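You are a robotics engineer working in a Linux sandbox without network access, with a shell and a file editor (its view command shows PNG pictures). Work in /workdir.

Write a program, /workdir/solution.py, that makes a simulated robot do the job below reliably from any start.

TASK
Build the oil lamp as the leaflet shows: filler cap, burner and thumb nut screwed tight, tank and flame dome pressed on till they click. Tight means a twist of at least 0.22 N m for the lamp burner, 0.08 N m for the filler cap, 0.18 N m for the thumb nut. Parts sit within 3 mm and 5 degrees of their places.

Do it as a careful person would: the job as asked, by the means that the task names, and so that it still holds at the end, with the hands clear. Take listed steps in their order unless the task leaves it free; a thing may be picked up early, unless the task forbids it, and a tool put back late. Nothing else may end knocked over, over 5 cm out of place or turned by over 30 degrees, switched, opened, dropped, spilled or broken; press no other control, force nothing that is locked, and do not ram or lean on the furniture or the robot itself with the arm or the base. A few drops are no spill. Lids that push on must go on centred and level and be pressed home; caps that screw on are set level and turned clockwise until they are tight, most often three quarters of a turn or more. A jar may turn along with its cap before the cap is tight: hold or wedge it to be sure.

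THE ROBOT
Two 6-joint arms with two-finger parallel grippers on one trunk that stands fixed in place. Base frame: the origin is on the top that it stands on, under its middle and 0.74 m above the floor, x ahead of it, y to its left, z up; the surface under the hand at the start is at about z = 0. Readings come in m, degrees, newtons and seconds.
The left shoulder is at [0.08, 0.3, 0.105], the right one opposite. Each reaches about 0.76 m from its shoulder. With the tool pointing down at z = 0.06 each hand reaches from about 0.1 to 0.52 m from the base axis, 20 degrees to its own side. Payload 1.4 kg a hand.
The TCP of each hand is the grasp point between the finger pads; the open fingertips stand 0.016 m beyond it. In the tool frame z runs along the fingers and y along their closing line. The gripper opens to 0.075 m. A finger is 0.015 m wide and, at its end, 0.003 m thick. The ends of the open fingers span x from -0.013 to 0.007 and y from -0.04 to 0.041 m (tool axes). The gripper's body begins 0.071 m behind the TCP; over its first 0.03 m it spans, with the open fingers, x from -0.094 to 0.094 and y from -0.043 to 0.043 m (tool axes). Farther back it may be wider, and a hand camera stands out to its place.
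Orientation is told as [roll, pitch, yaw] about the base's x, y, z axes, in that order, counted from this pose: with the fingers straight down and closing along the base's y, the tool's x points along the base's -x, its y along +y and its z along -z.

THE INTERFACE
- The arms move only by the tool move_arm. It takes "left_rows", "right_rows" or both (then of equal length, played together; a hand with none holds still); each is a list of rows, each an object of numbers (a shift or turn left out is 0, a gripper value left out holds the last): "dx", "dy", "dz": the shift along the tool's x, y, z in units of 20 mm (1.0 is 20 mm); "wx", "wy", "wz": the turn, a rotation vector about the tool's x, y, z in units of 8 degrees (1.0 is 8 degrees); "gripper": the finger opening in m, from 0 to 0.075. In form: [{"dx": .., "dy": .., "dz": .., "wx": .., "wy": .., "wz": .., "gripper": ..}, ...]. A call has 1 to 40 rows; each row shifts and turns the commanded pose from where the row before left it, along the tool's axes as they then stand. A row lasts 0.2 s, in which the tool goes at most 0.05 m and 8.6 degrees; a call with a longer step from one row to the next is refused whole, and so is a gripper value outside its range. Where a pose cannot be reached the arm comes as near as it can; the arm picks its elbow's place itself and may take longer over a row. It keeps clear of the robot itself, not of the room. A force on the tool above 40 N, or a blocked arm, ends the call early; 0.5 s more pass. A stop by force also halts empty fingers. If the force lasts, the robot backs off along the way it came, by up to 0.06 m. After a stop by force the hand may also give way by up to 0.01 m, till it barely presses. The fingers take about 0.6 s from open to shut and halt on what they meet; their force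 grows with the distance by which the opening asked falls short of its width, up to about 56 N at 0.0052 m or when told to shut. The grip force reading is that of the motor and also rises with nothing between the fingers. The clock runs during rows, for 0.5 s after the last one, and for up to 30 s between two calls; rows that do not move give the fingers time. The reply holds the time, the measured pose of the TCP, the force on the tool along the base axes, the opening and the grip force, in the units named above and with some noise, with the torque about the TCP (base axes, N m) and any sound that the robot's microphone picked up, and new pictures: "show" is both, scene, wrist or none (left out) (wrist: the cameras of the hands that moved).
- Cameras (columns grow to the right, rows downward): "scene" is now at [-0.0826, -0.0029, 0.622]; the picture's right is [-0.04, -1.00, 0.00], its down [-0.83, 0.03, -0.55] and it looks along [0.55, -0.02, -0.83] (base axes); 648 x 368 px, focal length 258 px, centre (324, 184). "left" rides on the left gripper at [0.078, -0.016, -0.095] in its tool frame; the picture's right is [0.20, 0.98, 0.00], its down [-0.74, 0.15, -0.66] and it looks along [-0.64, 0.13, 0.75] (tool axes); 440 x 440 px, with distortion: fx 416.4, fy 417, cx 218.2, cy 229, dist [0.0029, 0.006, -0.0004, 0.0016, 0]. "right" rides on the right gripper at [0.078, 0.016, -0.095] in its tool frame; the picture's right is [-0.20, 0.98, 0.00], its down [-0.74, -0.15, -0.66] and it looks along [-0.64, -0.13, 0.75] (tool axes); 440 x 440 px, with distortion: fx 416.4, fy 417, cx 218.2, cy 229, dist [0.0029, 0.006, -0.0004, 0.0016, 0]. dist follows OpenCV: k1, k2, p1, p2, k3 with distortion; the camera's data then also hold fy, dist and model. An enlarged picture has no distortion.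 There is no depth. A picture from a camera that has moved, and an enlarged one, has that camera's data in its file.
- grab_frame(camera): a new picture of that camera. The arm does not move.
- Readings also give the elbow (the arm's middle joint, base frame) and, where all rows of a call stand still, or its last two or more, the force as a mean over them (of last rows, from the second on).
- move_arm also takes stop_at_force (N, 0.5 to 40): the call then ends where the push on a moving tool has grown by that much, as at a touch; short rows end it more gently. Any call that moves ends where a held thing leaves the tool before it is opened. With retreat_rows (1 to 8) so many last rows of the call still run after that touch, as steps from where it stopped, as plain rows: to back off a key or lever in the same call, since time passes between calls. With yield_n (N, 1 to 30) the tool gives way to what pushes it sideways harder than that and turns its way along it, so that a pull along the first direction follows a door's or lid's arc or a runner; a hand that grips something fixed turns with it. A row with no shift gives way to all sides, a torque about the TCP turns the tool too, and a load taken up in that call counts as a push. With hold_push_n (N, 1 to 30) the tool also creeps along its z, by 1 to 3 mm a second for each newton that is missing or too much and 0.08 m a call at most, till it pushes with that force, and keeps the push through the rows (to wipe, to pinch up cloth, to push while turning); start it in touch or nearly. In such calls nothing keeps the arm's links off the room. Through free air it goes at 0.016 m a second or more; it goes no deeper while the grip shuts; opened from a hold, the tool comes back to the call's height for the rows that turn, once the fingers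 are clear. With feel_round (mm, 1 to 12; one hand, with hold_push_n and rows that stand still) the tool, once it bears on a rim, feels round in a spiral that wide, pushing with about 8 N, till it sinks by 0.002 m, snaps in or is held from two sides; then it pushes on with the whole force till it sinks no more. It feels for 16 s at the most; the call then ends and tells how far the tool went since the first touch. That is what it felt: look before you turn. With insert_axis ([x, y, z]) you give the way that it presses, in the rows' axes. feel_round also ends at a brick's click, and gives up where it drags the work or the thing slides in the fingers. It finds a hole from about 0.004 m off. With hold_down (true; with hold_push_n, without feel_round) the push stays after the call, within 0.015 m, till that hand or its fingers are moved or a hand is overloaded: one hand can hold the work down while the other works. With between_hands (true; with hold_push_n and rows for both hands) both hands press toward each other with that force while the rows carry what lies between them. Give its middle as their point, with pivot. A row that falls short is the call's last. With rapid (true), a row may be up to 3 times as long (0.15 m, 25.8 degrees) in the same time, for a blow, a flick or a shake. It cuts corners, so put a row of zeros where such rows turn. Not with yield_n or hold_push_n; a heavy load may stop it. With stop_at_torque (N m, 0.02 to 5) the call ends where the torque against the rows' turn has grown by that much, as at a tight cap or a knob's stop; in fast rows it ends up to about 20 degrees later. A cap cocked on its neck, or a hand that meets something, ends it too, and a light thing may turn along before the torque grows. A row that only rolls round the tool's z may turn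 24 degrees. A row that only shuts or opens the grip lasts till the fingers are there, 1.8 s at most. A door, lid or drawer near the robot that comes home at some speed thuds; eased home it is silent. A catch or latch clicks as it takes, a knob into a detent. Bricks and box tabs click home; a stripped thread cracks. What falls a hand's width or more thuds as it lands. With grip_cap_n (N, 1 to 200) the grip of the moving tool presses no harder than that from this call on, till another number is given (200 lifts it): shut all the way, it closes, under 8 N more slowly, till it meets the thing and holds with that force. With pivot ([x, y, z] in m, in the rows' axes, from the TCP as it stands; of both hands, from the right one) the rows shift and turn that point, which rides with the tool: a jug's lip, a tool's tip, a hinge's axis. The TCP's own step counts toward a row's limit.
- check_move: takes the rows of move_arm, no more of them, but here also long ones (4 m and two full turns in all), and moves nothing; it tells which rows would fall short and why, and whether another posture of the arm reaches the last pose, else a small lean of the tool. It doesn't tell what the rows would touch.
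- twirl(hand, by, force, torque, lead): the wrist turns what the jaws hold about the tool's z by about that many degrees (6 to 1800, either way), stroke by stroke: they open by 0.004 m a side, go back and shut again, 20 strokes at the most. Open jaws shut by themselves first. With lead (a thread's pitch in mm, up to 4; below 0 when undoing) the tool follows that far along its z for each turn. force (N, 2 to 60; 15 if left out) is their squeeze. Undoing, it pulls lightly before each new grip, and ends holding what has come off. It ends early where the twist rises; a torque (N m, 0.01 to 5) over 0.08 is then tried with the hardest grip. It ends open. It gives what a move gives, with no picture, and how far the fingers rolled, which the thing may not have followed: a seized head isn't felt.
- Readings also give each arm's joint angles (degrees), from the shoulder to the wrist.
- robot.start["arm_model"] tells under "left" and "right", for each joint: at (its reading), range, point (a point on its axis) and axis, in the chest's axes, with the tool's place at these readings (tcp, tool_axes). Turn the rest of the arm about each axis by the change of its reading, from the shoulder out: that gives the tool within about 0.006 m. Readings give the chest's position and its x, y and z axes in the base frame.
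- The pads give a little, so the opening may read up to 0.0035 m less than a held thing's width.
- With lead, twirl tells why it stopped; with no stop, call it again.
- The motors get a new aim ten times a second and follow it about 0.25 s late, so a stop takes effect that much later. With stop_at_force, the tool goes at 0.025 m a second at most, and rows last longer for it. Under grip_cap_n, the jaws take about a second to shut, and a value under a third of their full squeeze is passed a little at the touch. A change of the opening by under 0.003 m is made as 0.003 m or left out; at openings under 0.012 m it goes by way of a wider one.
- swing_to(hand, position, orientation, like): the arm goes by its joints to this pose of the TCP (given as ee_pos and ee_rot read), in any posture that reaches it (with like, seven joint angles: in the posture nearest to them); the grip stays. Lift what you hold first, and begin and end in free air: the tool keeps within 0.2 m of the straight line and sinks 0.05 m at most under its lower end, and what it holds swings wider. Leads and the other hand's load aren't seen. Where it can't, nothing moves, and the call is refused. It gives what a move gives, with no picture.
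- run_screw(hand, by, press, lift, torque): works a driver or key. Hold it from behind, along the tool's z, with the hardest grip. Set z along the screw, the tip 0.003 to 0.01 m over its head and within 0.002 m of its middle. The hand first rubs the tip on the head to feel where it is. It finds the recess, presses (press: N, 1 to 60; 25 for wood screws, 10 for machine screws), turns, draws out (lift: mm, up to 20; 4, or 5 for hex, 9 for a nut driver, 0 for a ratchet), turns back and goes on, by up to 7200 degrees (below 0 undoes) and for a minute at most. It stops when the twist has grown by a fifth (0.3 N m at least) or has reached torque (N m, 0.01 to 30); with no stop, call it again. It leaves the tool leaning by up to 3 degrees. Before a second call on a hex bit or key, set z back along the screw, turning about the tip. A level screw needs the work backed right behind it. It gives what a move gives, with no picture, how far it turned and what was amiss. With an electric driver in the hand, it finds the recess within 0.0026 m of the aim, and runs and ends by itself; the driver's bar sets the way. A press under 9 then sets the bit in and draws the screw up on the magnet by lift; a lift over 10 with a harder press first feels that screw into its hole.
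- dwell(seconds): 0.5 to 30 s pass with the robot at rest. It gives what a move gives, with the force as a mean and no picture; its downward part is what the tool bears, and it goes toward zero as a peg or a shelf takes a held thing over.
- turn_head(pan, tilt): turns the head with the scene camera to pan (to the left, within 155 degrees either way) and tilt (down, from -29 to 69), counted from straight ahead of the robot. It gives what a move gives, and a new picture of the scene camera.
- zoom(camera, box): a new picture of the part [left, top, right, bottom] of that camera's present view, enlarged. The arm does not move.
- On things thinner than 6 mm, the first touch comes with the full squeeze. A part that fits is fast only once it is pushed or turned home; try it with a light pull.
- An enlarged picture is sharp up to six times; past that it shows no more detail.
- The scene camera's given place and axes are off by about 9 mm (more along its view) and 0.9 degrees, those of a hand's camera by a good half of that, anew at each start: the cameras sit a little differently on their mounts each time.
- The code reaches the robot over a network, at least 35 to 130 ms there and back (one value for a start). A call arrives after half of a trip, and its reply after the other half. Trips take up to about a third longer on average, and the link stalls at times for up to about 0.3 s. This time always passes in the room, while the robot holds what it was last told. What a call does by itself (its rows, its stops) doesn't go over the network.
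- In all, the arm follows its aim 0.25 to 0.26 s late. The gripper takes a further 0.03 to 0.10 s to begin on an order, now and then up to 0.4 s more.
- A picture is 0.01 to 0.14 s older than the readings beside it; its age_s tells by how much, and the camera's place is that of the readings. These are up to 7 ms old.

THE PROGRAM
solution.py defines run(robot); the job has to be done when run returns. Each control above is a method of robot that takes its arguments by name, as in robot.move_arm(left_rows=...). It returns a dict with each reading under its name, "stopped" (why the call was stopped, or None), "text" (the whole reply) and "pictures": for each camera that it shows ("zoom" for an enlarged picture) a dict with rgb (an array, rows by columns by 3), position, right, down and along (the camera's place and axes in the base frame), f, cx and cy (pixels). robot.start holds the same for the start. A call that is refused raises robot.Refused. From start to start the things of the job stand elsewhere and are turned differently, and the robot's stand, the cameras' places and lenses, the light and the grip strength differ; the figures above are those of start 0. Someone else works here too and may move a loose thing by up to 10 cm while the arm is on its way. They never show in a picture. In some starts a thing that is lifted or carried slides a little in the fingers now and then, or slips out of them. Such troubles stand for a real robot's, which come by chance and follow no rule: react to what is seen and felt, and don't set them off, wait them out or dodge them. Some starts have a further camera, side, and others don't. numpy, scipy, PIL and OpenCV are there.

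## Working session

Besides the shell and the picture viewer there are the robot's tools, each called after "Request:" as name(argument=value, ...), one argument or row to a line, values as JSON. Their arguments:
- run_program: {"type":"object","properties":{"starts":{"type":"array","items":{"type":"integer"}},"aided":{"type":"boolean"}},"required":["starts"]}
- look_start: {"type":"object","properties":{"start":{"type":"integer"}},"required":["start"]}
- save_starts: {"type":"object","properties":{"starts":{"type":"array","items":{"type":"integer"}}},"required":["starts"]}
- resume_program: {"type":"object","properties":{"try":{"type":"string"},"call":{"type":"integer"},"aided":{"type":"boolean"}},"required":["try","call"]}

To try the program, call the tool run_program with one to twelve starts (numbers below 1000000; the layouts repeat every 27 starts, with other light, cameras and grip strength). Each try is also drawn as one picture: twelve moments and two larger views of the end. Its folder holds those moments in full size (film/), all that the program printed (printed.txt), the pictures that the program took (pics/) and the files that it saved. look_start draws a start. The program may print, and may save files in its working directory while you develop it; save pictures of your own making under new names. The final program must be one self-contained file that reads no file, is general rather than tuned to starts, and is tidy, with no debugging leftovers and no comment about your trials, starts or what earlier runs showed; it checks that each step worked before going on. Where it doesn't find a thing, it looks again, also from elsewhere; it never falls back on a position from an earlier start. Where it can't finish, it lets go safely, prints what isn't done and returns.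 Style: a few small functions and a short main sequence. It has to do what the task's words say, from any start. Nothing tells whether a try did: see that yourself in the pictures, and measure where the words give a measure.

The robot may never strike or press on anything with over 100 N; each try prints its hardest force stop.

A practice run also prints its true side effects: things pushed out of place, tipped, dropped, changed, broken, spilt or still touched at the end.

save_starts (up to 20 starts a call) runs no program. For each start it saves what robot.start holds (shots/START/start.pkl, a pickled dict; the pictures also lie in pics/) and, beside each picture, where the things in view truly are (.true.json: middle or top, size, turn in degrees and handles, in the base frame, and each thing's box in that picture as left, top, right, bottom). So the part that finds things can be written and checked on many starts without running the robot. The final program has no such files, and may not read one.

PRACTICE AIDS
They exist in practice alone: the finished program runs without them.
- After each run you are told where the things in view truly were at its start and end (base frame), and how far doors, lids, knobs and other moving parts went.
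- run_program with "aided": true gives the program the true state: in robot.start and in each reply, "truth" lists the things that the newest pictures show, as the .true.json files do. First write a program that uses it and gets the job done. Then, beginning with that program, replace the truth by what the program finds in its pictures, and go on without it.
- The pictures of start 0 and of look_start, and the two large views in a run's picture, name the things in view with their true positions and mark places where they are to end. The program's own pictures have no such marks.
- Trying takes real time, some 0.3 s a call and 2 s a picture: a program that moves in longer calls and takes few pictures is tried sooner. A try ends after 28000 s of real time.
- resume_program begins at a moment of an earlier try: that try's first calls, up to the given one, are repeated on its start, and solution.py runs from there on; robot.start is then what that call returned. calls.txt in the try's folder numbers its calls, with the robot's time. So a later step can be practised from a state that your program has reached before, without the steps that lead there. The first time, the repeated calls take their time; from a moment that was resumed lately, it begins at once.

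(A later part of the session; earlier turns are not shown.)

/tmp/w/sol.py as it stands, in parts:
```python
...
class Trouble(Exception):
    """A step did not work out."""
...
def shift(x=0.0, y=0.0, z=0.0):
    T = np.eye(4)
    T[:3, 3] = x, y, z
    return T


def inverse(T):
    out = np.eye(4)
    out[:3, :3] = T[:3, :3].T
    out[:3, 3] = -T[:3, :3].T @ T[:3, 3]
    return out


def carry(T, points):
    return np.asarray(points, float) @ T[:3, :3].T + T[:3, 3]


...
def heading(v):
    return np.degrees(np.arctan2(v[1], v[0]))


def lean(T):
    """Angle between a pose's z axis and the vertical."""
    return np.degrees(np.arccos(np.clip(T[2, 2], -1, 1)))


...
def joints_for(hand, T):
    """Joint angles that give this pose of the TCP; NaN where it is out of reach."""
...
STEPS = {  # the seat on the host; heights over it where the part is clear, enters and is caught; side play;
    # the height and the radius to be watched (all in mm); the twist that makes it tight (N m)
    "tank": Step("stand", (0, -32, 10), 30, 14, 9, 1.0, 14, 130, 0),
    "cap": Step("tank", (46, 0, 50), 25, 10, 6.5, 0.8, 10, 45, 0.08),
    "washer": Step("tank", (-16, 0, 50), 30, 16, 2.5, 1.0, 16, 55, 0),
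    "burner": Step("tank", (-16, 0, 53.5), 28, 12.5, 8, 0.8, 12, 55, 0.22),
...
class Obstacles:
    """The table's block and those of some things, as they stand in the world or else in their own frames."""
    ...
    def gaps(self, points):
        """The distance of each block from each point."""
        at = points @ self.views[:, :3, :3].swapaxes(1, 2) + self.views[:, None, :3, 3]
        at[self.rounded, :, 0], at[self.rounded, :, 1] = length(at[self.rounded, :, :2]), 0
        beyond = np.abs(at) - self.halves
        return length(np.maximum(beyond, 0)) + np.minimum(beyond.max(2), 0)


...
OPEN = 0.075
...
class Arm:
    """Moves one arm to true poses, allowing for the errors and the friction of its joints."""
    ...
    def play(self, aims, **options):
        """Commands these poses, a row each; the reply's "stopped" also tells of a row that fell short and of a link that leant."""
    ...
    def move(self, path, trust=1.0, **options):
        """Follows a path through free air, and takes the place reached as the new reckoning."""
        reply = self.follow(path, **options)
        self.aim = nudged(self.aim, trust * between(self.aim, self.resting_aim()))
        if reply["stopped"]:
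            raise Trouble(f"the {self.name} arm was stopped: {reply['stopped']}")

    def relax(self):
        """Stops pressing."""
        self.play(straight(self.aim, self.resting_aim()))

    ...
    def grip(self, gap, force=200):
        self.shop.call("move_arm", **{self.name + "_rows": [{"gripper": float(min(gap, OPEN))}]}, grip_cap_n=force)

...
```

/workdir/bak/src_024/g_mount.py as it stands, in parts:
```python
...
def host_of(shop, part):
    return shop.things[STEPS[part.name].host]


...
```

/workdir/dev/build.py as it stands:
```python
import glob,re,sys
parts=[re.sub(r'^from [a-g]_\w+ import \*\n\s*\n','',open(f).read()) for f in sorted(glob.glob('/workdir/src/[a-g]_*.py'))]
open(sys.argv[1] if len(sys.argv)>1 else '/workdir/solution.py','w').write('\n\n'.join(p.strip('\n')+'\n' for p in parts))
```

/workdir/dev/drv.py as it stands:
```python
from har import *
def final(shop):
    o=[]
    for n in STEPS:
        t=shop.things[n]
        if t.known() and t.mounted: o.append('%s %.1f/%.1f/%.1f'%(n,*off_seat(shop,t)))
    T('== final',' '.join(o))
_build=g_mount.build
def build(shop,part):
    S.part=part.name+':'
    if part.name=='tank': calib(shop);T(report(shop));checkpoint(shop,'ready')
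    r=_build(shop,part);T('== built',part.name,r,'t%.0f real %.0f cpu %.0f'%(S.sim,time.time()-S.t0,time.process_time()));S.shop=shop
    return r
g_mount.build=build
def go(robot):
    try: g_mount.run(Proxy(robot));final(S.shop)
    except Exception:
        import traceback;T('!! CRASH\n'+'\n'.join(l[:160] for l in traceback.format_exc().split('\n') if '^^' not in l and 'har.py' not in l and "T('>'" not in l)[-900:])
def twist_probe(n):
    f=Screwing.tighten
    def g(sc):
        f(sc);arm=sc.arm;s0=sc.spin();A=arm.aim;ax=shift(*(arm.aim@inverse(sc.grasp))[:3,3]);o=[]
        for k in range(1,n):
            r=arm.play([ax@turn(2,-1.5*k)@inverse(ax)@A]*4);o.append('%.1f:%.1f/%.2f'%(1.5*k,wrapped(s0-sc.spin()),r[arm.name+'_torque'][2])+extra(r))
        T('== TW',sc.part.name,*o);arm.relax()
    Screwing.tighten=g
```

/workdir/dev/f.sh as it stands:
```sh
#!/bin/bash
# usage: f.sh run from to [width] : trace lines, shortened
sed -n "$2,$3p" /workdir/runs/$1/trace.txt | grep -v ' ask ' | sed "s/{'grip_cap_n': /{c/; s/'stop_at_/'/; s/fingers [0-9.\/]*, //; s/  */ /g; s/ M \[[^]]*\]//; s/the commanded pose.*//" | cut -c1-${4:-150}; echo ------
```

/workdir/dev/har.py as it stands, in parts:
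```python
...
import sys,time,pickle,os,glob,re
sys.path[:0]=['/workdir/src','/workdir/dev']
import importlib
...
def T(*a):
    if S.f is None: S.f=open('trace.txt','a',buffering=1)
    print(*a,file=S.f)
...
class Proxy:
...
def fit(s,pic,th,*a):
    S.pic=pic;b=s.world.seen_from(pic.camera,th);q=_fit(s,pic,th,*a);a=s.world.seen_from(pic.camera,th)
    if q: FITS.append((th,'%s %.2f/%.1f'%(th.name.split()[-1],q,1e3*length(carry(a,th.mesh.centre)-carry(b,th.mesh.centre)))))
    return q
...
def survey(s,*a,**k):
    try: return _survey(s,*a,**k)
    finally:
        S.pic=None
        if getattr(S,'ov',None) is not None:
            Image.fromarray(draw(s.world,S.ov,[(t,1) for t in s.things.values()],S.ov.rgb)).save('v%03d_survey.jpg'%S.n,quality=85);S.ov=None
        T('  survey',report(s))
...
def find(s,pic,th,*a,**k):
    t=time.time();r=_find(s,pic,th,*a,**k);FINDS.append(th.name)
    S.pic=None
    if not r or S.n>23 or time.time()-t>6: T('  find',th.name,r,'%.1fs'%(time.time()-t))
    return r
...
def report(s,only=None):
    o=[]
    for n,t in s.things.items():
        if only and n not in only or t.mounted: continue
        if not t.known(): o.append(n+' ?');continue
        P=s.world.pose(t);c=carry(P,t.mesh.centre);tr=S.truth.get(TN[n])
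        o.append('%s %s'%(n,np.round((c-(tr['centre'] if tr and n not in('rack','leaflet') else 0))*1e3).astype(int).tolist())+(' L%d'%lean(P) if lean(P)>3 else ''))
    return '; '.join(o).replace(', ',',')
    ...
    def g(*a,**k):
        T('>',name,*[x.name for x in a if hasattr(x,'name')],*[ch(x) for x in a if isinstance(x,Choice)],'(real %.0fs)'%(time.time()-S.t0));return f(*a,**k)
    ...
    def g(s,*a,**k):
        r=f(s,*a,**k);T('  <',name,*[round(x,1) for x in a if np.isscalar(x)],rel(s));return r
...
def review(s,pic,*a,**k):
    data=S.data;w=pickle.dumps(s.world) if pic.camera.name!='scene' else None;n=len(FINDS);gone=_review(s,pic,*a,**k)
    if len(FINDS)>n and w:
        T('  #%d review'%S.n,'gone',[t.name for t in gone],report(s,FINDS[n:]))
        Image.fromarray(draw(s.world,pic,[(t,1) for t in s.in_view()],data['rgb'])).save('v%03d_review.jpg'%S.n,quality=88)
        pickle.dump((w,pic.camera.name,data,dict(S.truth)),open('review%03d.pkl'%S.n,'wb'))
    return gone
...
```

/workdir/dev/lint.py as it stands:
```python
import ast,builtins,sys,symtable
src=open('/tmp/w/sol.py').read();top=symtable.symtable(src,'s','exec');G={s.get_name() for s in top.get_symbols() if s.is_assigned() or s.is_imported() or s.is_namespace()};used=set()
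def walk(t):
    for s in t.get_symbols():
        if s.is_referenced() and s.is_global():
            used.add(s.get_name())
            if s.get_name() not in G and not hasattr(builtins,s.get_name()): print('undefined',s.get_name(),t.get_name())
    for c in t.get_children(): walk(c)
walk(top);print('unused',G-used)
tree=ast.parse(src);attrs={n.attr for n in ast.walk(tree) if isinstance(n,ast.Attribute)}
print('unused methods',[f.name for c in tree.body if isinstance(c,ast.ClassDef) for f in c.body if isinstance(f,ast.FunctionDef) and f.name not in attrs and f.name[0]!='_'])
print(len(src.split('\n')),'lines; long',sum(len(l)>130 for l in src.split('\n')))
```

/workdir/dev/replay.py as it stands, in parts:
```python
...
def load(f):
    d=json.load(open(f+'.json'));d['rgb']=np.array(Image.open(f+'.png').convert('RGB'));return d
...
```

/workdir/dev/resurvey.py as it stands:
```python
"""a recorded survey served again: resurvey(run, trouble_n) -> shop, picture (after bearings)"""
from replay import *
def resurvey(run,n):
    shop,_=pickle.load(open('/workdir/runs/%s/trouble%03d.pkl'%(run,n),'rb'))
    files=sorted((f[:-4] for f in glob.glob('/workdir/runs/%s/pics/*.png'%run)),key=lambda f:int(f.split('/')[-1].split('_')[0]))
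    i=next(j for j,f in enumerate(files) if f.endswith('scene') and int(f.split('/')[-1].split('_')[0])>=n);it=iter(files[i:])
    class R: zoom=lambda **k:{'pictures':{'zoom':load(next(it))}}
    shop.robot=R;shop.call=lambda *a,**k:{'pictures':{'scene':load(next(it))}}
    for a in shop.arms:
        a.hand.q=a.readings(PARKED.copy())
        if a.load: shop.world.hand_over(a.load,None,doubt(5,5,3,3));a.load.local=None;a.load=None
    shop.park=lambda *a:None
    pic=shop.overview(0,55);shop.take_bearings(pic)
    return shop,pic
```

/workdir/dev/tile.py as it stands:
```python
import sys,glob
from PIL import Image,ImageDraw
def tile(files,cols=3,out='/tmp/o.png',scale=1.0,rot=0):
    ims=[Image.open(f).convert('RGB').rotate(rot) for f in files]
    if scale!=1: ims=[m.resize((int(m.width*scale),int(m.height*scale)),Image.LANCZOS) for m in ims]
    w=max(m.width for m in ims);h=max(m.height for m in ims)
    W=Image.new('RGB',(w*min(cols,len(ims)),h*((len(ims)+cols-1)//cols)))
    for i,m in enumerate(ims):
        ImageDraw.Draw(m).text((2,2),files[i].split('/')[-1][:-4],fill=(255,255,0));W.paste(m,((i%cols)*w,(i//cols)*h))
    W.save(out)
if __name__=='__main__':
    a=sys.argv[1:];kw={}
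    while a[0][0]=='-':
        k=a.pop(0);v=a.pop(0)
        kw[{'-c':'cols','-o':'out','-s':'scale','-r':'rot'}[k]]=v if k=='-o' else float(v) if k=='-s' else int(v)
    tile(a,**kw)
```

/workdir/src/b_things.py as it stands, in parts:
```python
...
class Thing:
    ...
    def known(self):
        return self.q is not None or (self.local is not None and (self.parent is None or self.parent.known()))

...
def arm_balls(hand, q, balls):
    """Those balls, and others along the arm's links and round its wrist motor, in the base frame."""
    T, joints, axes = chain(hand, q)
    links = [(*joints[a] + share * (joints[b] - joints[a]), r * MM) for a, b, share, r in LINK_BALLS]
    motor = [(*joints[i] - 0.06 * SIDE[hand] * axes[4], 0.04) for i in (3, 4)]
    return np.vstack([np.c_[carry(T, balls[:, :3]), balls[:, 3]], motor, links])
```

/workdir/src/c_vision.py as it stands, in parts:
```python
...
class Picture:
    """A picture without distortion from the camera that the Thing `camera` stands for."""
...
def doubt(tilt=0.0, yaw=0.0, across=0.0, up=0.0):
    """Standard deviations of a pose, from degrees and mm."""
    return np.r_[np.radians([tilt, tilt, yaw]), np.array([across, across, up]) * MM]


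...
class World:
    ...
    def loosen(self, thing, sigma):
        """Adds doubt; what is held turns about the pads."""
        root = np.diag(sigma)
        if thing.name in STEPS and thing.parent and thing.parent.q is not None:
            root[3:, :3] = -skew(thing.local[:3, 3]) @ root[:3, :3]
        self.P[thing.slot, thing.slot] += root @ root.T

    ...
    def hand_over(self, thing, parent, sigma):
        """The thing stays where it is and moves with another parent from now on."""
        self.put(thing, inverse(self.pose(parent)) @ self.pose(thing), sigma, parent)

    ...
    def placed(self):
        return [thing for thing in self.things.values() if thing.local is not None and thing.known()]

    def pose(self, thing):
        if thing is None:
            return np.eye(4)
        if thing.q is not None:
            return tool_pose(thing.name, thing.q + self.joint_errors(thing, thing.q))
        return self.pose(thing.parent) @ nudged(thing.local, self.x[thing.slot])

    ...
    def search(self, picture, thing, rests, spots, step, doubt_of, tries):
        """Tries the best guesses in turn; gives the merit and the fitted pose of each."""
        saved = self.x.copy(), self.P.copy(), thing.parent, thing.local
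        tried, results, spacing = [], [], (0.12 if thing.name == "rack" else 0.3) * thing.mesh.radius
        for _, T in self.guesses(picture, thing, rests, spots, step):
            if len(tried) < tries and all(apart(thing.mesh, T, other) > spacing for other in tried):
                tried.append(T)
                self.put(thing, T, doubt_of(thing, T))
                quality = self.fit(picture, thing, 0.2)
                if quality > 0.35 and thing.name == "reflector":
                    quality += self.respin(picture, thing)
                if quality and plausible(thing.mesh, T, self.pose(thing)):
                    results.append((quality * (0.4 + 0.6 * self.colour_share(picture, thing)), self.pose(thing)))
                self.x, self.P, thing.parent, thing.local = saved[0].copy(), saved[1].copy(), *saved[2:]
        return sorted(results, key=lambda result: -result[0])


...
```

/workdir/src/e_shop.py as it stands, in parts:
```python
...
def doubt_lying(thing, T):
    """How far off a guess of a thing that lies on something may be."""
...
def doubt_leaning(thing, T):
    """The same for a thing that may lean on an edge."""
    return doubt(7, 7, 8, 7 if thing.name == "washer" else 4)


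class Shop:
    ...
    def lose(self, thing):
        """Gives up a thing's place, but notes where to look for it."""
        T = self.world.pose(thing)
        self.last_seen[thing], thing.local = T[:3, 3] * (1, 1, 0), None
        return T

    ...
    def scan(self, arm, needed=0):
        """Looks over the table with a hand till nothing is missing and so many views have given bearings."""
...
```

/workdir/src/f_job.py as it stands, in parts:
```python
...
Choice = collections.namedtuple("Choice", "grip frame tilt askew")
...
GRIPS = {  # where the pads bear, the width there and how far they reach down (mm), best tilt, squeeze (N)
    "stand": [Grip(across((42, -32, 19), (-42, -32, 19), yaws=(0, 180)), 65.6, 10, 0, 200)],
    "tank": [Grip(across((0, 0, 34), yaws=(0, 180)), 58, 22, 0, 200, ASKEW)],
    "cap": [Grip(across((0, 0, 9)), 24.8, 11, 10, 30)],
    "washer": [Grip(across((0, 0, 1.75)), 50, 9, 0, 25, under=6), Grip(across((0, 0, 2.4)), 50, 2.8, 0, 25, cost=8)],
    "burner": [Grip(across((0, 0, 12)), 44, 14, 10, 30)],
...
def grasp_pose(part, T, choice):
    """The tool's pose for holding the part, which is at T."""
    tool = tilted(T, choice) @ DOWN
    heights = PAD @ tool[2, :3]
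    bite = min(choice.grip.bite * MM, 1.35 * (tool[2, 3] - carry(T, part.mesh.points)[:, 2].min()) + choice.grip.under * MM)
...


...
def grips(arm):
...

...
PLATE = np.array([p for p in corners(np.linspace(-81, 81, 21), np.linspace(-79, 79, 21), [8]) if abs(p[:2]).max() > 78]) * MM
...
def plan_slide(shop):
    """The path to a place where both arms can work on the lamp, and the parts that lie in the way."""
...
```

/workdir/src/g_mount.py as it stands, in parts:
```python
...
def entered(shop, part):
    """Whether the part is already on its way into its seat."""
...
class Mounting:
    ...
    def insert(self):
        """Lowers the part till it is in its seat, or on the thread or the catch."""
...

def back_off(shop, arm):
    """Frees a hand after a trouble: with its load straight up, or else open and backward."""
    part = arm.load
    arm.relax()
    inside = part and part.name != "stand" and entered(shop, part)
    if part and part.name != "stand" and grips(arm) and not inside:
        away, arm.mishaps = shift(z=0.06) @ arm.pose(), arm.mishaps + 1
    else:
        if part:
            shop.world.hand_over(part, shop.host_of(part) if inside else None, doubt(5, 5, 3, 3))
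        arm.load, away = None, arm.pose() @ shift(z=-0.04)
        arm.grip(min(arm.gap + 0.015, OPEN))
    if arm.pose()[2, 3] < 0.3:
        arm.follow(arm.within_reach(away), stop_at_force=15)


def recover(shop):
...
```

```bash
cd /workdir && python3 - <<'E'
import sys; sys.path.insert(0,'dev'); from sub import sub
sub('g_mount.py',
(('''    part = arm.load
    arm.relax()
    inside =''','''    if arm.pose()[2, 3] < 0.3:'''),
'''    part = arm.load
    arm.relax()
    inside = part and part.name != "stand" and entered(shop, part)
    carried = part and part.name != "stand" and not inside
    if carried and grips(arm):
        away, arm.mishaps = shift(z=0.06) @ arm.pose(), arm.mishaps + 1
    else:
        if part:
            shop.world.hand_over(part, shop.host_of(part) if inside else None, doubt(5, 5, 3, 3))
        if carried:
            shop.lose(part)
        arm.load, away = None, arm.pose() @ shift(z=-0.04)
        arm.grip(min(arm.gap + 0.015, OPEN))
'''),
('''        back_off(shop, arm)
    shop.survey()
''','''        back_off(shop, arm)
    shop.survey()
    for arm in shop.arms:
        if not arm.load:
            shop.scan(arm)
'''))
E
cd /tmp/w && cat > t71.py <<'E'
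import sys; sys.path.insert(0,'/workdir/dev')
from resurvey import *
shop,pic=resurvey(sys.argv[1],int(sys.argv[2]));shop.last_seen={};t=time.time()
shop.review(pic);print(report(shop,sys.argv[3:]),time.time()-t)
E
OMP_NUM_THREADS=1 python3 t71.py 033_start68 79 tank; OMP_NUM_THREADS=1 python3 t71.py 033_start68 241 tank;  OMP_NUM_THREADS=1 python3 t71.py 033_start61 140 tank
cat > t72.py <<'E'
import sys; sys.path.insert(0,'/workdir/dev')
from har import *
run,n,name=sys.argv[1:4]
wp,cam,data,names=pickle.load(open('/workdir/runs/%s/raw%03d.pkl'%(run,int(n)),'rb'))
shop=pickle.load(open('/workdir/runs/%s/cp_ready.pkl'%run,'rb'))[0];w=shop.world=pickle.loads(wp);shop.things={k:w.things[k] for k in shop.things};shop.last_seen={}
shop.head=w.things['scene'];th=w.things[name];pic=Picture(w.things[cam],data);T0=w.pose(th);print(T0[:3,3]*1e3)
for d in (doubt(),0.6*doubt_lying(th,T0),doubt_leaning(th,T0)):
    x,P=w.x.copy(),w.P.copy();w.loosen(th,d);print(w.fit(pic,th,0.1),w.pose(th)[:3,3]*1e3,lean(w.pose(th)));w.x,w.P=x,P
shop.lose(th);print(shop.find(pic,th,T0[:3,3]*(1,1,0)),report(shop,[name]))
E
OMP_NUM_THREADS=1 python3 t72.py 033_start61 139 tank
```

```text
tank ? 2.5867578983306885
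tank [227,88,39] L14 3.0297672748565674
tank ? 2.1952829360961914
[125. 625.   0.]
0.3054230364107172 [122.9 625.5   0. ] 0.020484460288625623
0.30516684174039743 [122.8 625.4   0. ] 0.013238788867643337
0.730539172827468 [125.7 626.5   3.6] 1.8262306014575984
True tank [126,626,36]
```

```bash
cd /workdir && python3 - <<'E'
import sys; sys.path.insert(0,'dev'); from sub import sub
sub('c_vision.py',
('''                quality = self.fit(picture, thing, 0.2)
                if quality > 0.35 and''','''                quality = self.fit(picture, thing, 0.2)
                for _ in range(2 * (quality and thing.handled)):
                    self.loosen(thing, doubt_of(thing, T))
                    quality = self.fit(picture, thing, quality) or quality
                if quality > 0.35 and'''.replace('range(2 * (quality and thing.handled))','range(2 if quality and thing.handled else 0)')))
E
cd /tmp/w; OMP_NUM_THREADS=1 python3 t71.py 033_start68 79 tank; OMP_NUM_THREADS=1 python3 t71.py 033_start68 241 tank; OMP_NUM_THREADS=1 python3 t72.py 033_start61 139 tank; cd /workdir;  grep -n '^>\|^!!' runs/033_start57/trace.txt | head -30;  grep -n -B3 '^!! tank' runs/033_start56/trace.txt runs/033_start57/trace.txt | cut -c1-220
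```

```text
tank [280,72,38] L13 3.692129373550415
tank [227,88,39] L14 3.8841607570648193
[125. 625.   0.]
0.3054230364107172 [122.9 625.5   0. ] 0.020484460288625623
0.30516684174039743 [122.8 625.4   0. ] 0.013238788867643337
0.730539172827468 [125.7 626.5   3.6] 1.8262306014575984
True tank [126,626,36]
59:> set_aside collar (real 230s)
60:> take collar right w58 f7 t15 a0 (real 232s)
75:> lay_down right (real 252s)
83:> let_go right (real 269s)
91:> slide_on (real 289s)
92:> take stand left w66 f3 t0 a0 (real 289s)
104:> let_go left (real 304s)
109:!! tank: the stand is not where it was
110:> recover (real 310s)
126:> slide_on (real 365s)
127:> take stand left w66 f3 t0 a0 (real 366s)
140:> let_go left (real 391s)
144:!! tank: the stand did not slide all the way
145:> recover (real 394s)
160:> slide_on (real 432s)
161:> take stand left w66 f3 t0 a0 (real 433s)
179:> let_go left (real 471s)
188:> mount tank (real 482s)
189:> take tank left w58 f0 t0 a0 (real 482s)
232:> let_go left stand (real 549s)
244:> mount cap (real 570s)
245:> take cap right w25 f4 t10 a0 (real 573s)
353:> let_go right tank (real 758s)
363:> mount washer (real 772s)
369:> take washer left w50 f4 t20 a0 (real 779s)
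408:> let_go left tank (real 843s)
420:> mount burner (real 859s)
421:> take burner left w44 f23 t20 a0 (real 862s)
544:> let_go left tank (real 1084s)
553:> mount wick (real 1095s)
runs/033_start56/trace.txt-85-#85 t184  L n6  p [376.6 260.4  71.9] F [ 0.4  0.1 -0.7] M [0.01, -0.03, 0.0] g74.5/0 
runs/033_start56/trace.txt-86-  #86 look L: fingers 0.87/0.0 MISS tank
runs/033_start56/trace.txt-87-  find tank False 8.0s
runs/033_start56/trace.txt:88:!! tank: the tank is not where it was
--
runs/033_start57/trace.txt-106-#107 t218  L n6  p [348.8 229.1  68. ] F [ 0.3  0.2 -0.9] M [0.04, -0.06, 0.01] g75.0/0 
runs/033_start57/trace.txt-107-  #108 look L: fingers 0.72/0.0 MISS stand
runs/033_start57/trace.txt-108-  find stand False 2.9s
runs/033_start57/trace.txt:109:!! tank: the stand is not where it was
--
runs/033_start57/trace.txt-141-#143 t279  L n1 {'grip_cap_n': 200} p [356.9 238.6  31.4] F [ 1.1  0.6 -0.4] M [0.01, -0.02, -0.01] g75.0/0 
runs/033_start57/trace.txt-142-#144 t281  L n6  p [355.2 239.2  68.6] F [ 0.4 -0.3 -1.4] M [-0.04, -0.02, 0.03] g75.0/0 
runs/033_start57/trace.txt-143-  #145 look L: fingers 0.75/0.0, stand 0.64/0.9 
runs/033_start57/trace.txt:144:!! tank: the stand did not slide all the way
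```

```bash
cd /workdir && bash dev/f.sh 033_start57 100 108 190; bash dev/f.sh 033_start57 135 144 190; bash dev/f.sh 033_start57 173 184 190; bash dev/f.sh 033_start56 76 88 150; for s in 54 56 61 63 64 65 66; do grep -A1 -m1 "n[0-9]* {'stop_at_force': 25}" runs/033_start$s/trace.txt | head -1 | cut -c1-170; done;  python3 dev/tile.py -c 3 -s 0.8 -o /tmp/w/a.png runs/033_start57/v108.jpg runs/033_start57/v145.jpg runs/033_start56/v086.jpg
```

```text
#102 t210 L n4 {'force': 15} p [400.3 230.5 28.1] F [ 0.7 -0.2 0.2] g75.0/0 
#103 t211 L n1 {c200} p [400.6 230.4 28.3] F [-0.6 -0.8 2.1] g67.3/51 
#104 t214 L n40 {'force': 25} p [351.5 228.1 32.9] F [ 3.8 -0.1 -0.1] g5.1/51 stopped in row 8: the held thing left the tool
#105 t215 L n1 p [352.4 229. 32.7] F [ 0.3 0.4 -0.1] g5.1/51 
> let_go left (real 304s)
#106 t216 L n1 {c200} p [351.7 227.9 32.9] F [ 0.4 -0. -0.3] g75.0/0 
#107 t218 L n6 p [348.8 229.1 68. ] F [ 0.3 0.2 -0.9] g75.0/0 
 #108 look L: fingers 0.72/0.0 MISS stand
 find stand False 2.9s
------
#138 t271 L n4 {'force': 15} p [386.5 237.2 30.3] F [-0.2 -0.2 0.8] g75.0/0 
#139 t272 L n3 {'force': 20} p [387.1 237.2 27.5] F [-0.5 0.6 0.9] g75.0/0 
#140 t273 L n1 {c200} p [387. 236.8 26.3] F [-3.4 0.8 -0. ] g67.3/51 
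#141 t277 L n40 {'force': 25} p [357.6 239.7 32.2] F [-2.6 1. -8.1] g67.8/52 stopped in row 10: 
#142 t278 L n1 p [357.6 239. 31.9] F [-1.9 0.5 -8.3] g67.8/51 
> let_go left (real 391s)
#143 t279 L n1 {c200} p [356.9 238.6 31.4] F [ 1.1 0.6 -0.4] g75.0/0 
#144 t281 L n6 p [355.2 239.2 68.6] F [ 0.4 -0.3 -1.4] g75.0/0 
 #145 look L: stand 0.64/0.9 
!! tank: the stand did not slide all the way
------
#178 t330 L n3 {'force': 20} p [359.3 240.4 28.5] F [ 2. -0.9 -0.4] g75.0/0 
#179 t331 L n3 {'force': 20} p [359.2 240.1 28.5] F [ 2.1 -0.9 -0.4] g75.0/0 
#180 t333 L n1 {c200} p [358.5 239.4 28.7] F [ 0.3 -0.1 -0.1] g67.3/51 
#181 t347 L n40 {'force': 25} p [265.5 0.6 33.2] F [ 0.8 1.2 -4.6] g67.5/51 
#182 t354 L n34 {'force': 25} p [205.8 39.5 30.8] F [-2.5 -0.5 0.7] g67.7/51 
#183 t355 L n2 p [204.2 39.7 30.5] F [ 1.4 -1.6 -1.1] g67.7/50 
> let_go left (real 471s)
#184 t356 L n1 {c200} p [204.5 39.2 30.9] F [ 0.4 -0.5 -0.7] g75.0/0 
#185 t358 L n6 p [202.4 41.4 65.2] F [ 0.1 -0.2 -1.2] g75.0/0 
 #186 look L: stand 0.43/2.7 
#188 t363 L n17 p [231.3 339.5 112.5] F [0.5 0.2 0.8] g75.0/0 
#189 t365 L n8 p [184.5 381.3 117.1] F [ 1.2 -0.5 0.7] g75.0/0 
------
#77 t173 L n28 p [369.4 201.5 103.5] F [-0.1 0.1 -0.7] g57.7/56 
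#78 t175 L n8 p [383.6 259.8 82.2] F [-0.2 -0.5 -0.2] g57.7/57 
 #79 look L: tank 0.65/0.1 
#80 t177 L n5 p [384. 259.9 56.7] F [-0.5 0.3 -0.4] g57.7/57 
#81 t178 L n3 {'force': 20} p [383. 259.4 53. ] F [-0.6 0. -0.8] g57.7/57 
#82 t180 L n7 {'force': 8} p [383.3 259.8 39.1] F [-0.1 0. -0.3] g57.7/57 
#83 t181 L n1 p [383.3 259.8 39. ] F [-0.4 -0.2 -0.9] g57.7/57 
> let_go left (real 276s)
#84 t182 L n1 {c200} p [383.1 260. 39. ] F [ 0.3 -0. 0.5] g74.5/0 
#85 t184 L n6 p [376.6 260.4 71.9] F [ 0.4 0.1 -0.7] g74.5/0 
 #86 look L: fingers 0.87/0.0 MISS tank
 find tank False 8.0s
!! tank: the tank is not where it was
------
#96 t202  L n40 {'stop_at_force': 25} p [269.7 -93.2  36.2] F [ 4.6 -3.8 -0.6] M [-0.05, 0.07, 0.82] g67.3/56 
#198 t381  R n25 {'stop_at_force': 25} p [298.7 -58.1  29.9] F [4.7 2.5 1.3] M [-0.14, 0.16, 1.24] g67.2/57 
#105 t210  L n25 {'stop_at_force': 25} p [244.8  84.2  31.3] F [14.2  6.  12.9] M [0.86, 1.55, -0.48] g67.4/55 
#104 t211  L n40 {'stop_at_force': 25} p [226.1 -49.9  31.1] F [ 3.4 -3.8 -1.1] M [0.12, 0.21, 0.27] g67.3/50 
#123 t235  L n25 {'stop_at_force': 25} p [253.2  41.5  29. ] F [ 5.3 -2.5  0.6] M [0.24, 0.42, 1.04] g67.3/59 
#71 t158  R n25 {'stop_at_force': 25} p [272.2   8.   31.9] F [ 1.4 -8.9 -0.2] M [0.5, 0.82, 0.74] g67.2/51 
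#139 t286  R n40 {'stop_at_force': 25} p [239.2   5.7  30.5] F [ 1.7 -5.2 -7.8] M [0.47, 0.62, 0.12] g67.2/59 
```

View /tmp/w/a.png

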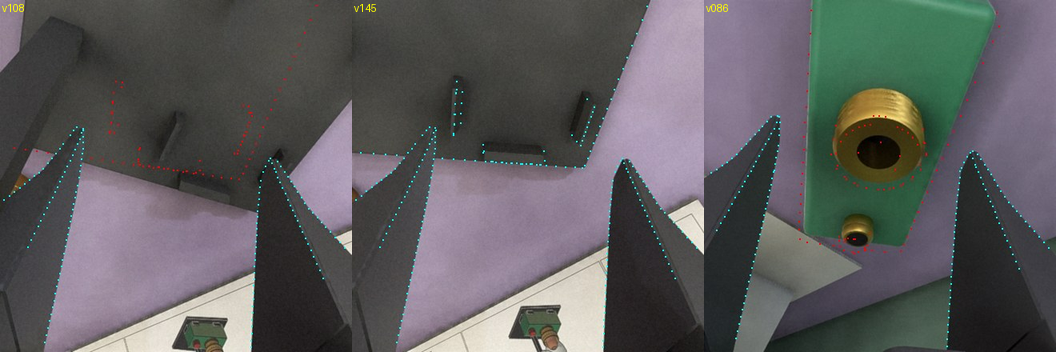

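```bash
cd /tmp/w && ls /workdir/runs/033_start57/trouble*; cat > t73.py <<'E'
import sys; sys.path.insert(0,'/workdir/dev')
from har import *
import matplotlib; matplotlib.use('Agg'); import matplotlib.pyplot as plt
E
python3 -c "import matplotlib" 2>&1 | tail -1; cat > t73.py <<'E'
import sys; sys.path.insert(0,'/workdir/dev')
from har import *
ims=[]
for f in sys.argv[1:]:
    shop=pickle.load(open(f,'rb'))[0];w=shop.world;im=np.full((800,900,3),255,np.uint8)
    px=lambda P:np.int32(np.c_[450-P[:,1]*700,700-P[:,0]*700])
    for t in w.placed():
        if t.mesh and t.name in shop.things:
            P=px(carry(w.pose(t),t.mesh.points));cv2.polylines(im,[cv2.convexHull(P)],True,(0,0,0));cv2.putText(im,t.name,tuple(P.mean(0).astype(int).tolist()),0,0.4,(0,0,255))
    st=shop.things['stand']
    if st.known():
        path,bl=plan_slide(shop);print([b.name for b in bl])
        for Tt in path[::3]: cv2.polylines(im,[cv2.convexHull(px(carry(Tt,PLATE)))],True,(255,0,0));cv2.circle(im,px(carry(Tt,np.array([[-.016,.061,0]])))[0].tolist(),3,(0,160,0),-1)
    ims.append(im[150:720,:700])
Image.fromarray(np.hstack(ims)).save('/tmp/w/a.png')
E
OMP_NUM_THREADS=1 python3 t73.py /workdir/runs/033_start57/cp_ready.pkl /workdir/runs/033_start57/trouble145.pkl; grep -n '^10[3-5] \|^141 \|^#104\|^#141' /workdir/runs/033_start57/calls.txt | cut -c1-300
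```

```text
/workdir/runs/033_start57/trouble109.pkl
/workdir/runs/033_start57/trouble145.pkl
/workdir/runs/033_start57/trouble705.pkl
/workdir/runs/033_start57/trouble761.pkl
ModuleNotFoundError: No module named 'matplotlib'
['collar']
[]
103:103 211.4 s move_arm
104:104 214.2 s move_arm
105:105 214.9 s move_arm
141:141 276.8 s move_arm
```

View /tmp/w/a.png

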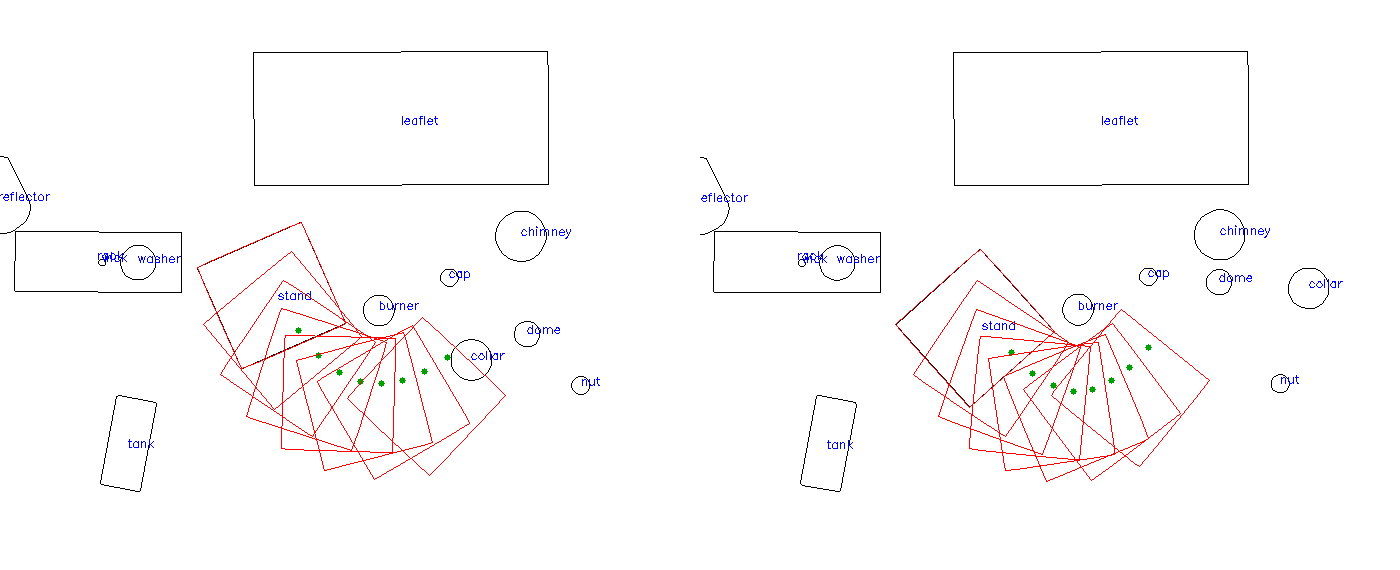

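```bash
cd /tmp/w && cat > t74.py <<'E'
import sys; sys.path.insert(0,'/workdir/dev')
from har import *
for f,fi,tilt,name in (('033_start57/cp_ready.pkl',3,0,'left'),('033_start54/cp_ready.pkl',None,0,'left')):
    shop=pickle.load(open('/workdir/runs/'+f,'rb'))[0];w=shop.world;st=shop.things['stand'];arm=shop.arms[0]
    if fi is None: break
    path,bl=plan_slide(shop);g=GRIPS['stand'][0];c=Choice(g,g.frames[fi],tilt,0);grasp=grasp_pose(st,np.eye(4),c)
    own=Obstacles(None,[st])
    for Tt in path[:12]:
        q=joints_for(name,Tt@grasp);balls=arm_balls(name,q,np.vstack([BODY_BALLS,STALK_BALLS*(1,-1,1,1)]))
        G=own.gaps(carry(inverse(Tt),balls[:,:3]))[3:]-balls[:,3];k=np.argsort(G.min(0))[:3]
        print((Tt@grasp)[:3,3]*1e3,'%.0f'%heading(Tt[:,0]),q,[(int(i),round(G[:,i].min()*1e3)) for i in k])
E
OMP_NUM_THREADS=1 python3 t74.py; grep -h -A1 'n[0-9]* {.stop_at_force.: 25}' /workdir/runs/032_start30/trace.txt | grep 25 | cut -c1-190; grep 'take stand' /workdir/runs/032_start30/trace.txt
```

```text
[409.1 230.7  29.5] 114 [ 16.7  27.3  92.6  60.3  90.1 -49.7] [(19, 41), (18, 44), (4, 47)]
[393.6 230.2  29.5] 119 [ 17.   24.8  96.2  59.1  90.1 -44. ] [(19, 43), (4, 47), (18, 48)]
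[378.7 229.3  29.5] 124 [ 17.3  22.5  99.6  58.1  90.1 -38.3] [(19, 46), (4, 47), (18, 52)]
[364.5 228.   29.5] 130 [ 17.7  20.3 102.7  57.2  90.1 -32.5] [(4, 47), (19, 49), (18, 57)]
[350.9 226.1  29.5] 135 [ 18.1  18.1 105.6  56.4  90.  -26.8] [(4, 47), (19, 52), (18, 63)]
[337.9 223.8  29.6] 141 [ 18.5  16.1 108.3  55.7  90.  -20.9] [(4, 47), (19, 56), (8, 63)]
[325.5 220.9  29.6] 146 [ 19.   14.2 110.8  55.2  90.  -15.1] [(4, 47), (19, 60), (8, 63)]
[313.8 217.5  29.6] 151 [ 19.5  12.3 113.1  54.7  90.   -9.1] [(4, 47), (8, 63), (2, 64)]
[302.6 213.4  29.6] 157 [ 20.2  10.5 115.3  54.3  90.   -3.1] [(4, 47), (8, 63), (2, 64)]
[292.1 208.6  29.6] 162 [ 21.    8.8 117.3  54.   90.    3.1] [(4, 47), (8, 63), (2, 64)]
[282.3 203.1  29.6] 168 [ 21.9   7.3 119.1  53.7  90.    9.4] [(4, 47), (8, 63), (2, 64)]
[273.1 196.8  29.6] 173 [ 22.9   5.8 120.8  53.5  90.   15.8] [(4, 47), (8, 63), (2, 64)]
#106 t217  L n40 {'stop_at_force': 25} p [308.6 222.9  30. ] F [-4.2 -4.4 -2.7] M [-0.03, 0.09, -0.03] g17.6/2 | stopped in row 19: the force on the tool passed its limit at 40 N (the readin
#144 t274  L n40 {'stop_at_force': 25} p [315.7 212.8  30.1] F [-3.7 -1.4 -1.6] M [-0.01, 0.05, 0.02] g37.4/2 | stopped in row 8: the force on the tool passed its limit at 40 N (the readings
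#185 t338  L n40 {'stop_at_force': 25} p [269.3 146.3  28.4] F [2.2 2.4 0.4] M [-0.17, 0.14, -0.66] g4.8/51 | stopped in row 17: the held thing left the tool
#231 t413  L n40 {'stop_at_force': 25} p [182.2 102.4  33. ] F [-9.7  8.6  2.5] M [-0.79, -0.51, -0.87] g68.3/51 
#232 t415  L n8 {'stop_at_force': 25} p [194.8  71.9  30.6] F [ 2.  -0.6  2.2] M [0.1, 0.27, -0.98] g7.3/50 | stopped in row 7: the held thing left the tool
#290 t496  L n25 {'stop_at_force': 25} p [184.2  80.5  32.6] F [ 2.3 -2.8 -0.6] M [0.02, -0.01, 0.01] g37.6/1 | stopped in row 24: the force on the tool passed its limit at 40 N (the reading
#344 t572  L n25 {'stop_at_force': 25} p [192.2  78.7  30.9] F [ 2.8 -1.7 -3. ] M [-0.13, -0.27, -0.68] g4.2/50 | stopped in row 18: the force on the tool passed its limit at 40 N (the readi
#401 t655  R n25 {'stop_at_force': 25} p [155.3 -21.2  32.6] F [-13.3   6.4   5.5] M [-0.73, -1.15, 0.2] g67.6/51 
> take stand left w66 f3 t0 a0 (real 262s)
> take stand left w66 f3 t0 a0 (real 335s)
> take stand left w66 f3 t0 a0 (real 395s)
> take stand left w66 f3 t0 a0 (real 469s)
> take stand left w66 f3 t0 a0 (real 556s)
> take stand left w66 f2 t-5 a0 (real 630s)
> take stand right w66 f1 t5 a0 (real 726s)
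```

```bash
cd /workdir && cat >> dev/drv.py <<'E'
def inject(share=0.4,names=None):
    import random
    rng=random.Random(os.getcwd());pending={n for n in STEPS if (n in names if names else rng.random()<share)};T('== drops',sorted(pending))
    f=Arm.go_along
    def g(arm,path):
        if arm.load and arm.load.name in pending and len(path)>4:
            pending.discard(arm.load.name);arm.move(path[:rng.randint(2,len(path))]);p=arm.world.pose(arm.load)
            T('!! injected at',p[:3,3]*1e3,'lean %.0f'%lean(p));arm.grip(min(arm.gap+0.02,OPEN));arm.play([arm.aim]*3);arm.grip(0,30)
            raise Trouble('dropped')
        f(arm,path)
    Arm.go_along=g
E
cat > solution.py <<'E'
import sys; sys.path.insert(0,'/workdir/dev')
from drv import *
def run(robot):
    inject(0.35)
    go(robot)
E
python3 dev/build.py /tmp/w/sol.py && python3 dev/lint.py; cp -r src bak/src_034
```

```text
unused {'run'}
unused methods []
2407 lines; long 6
```

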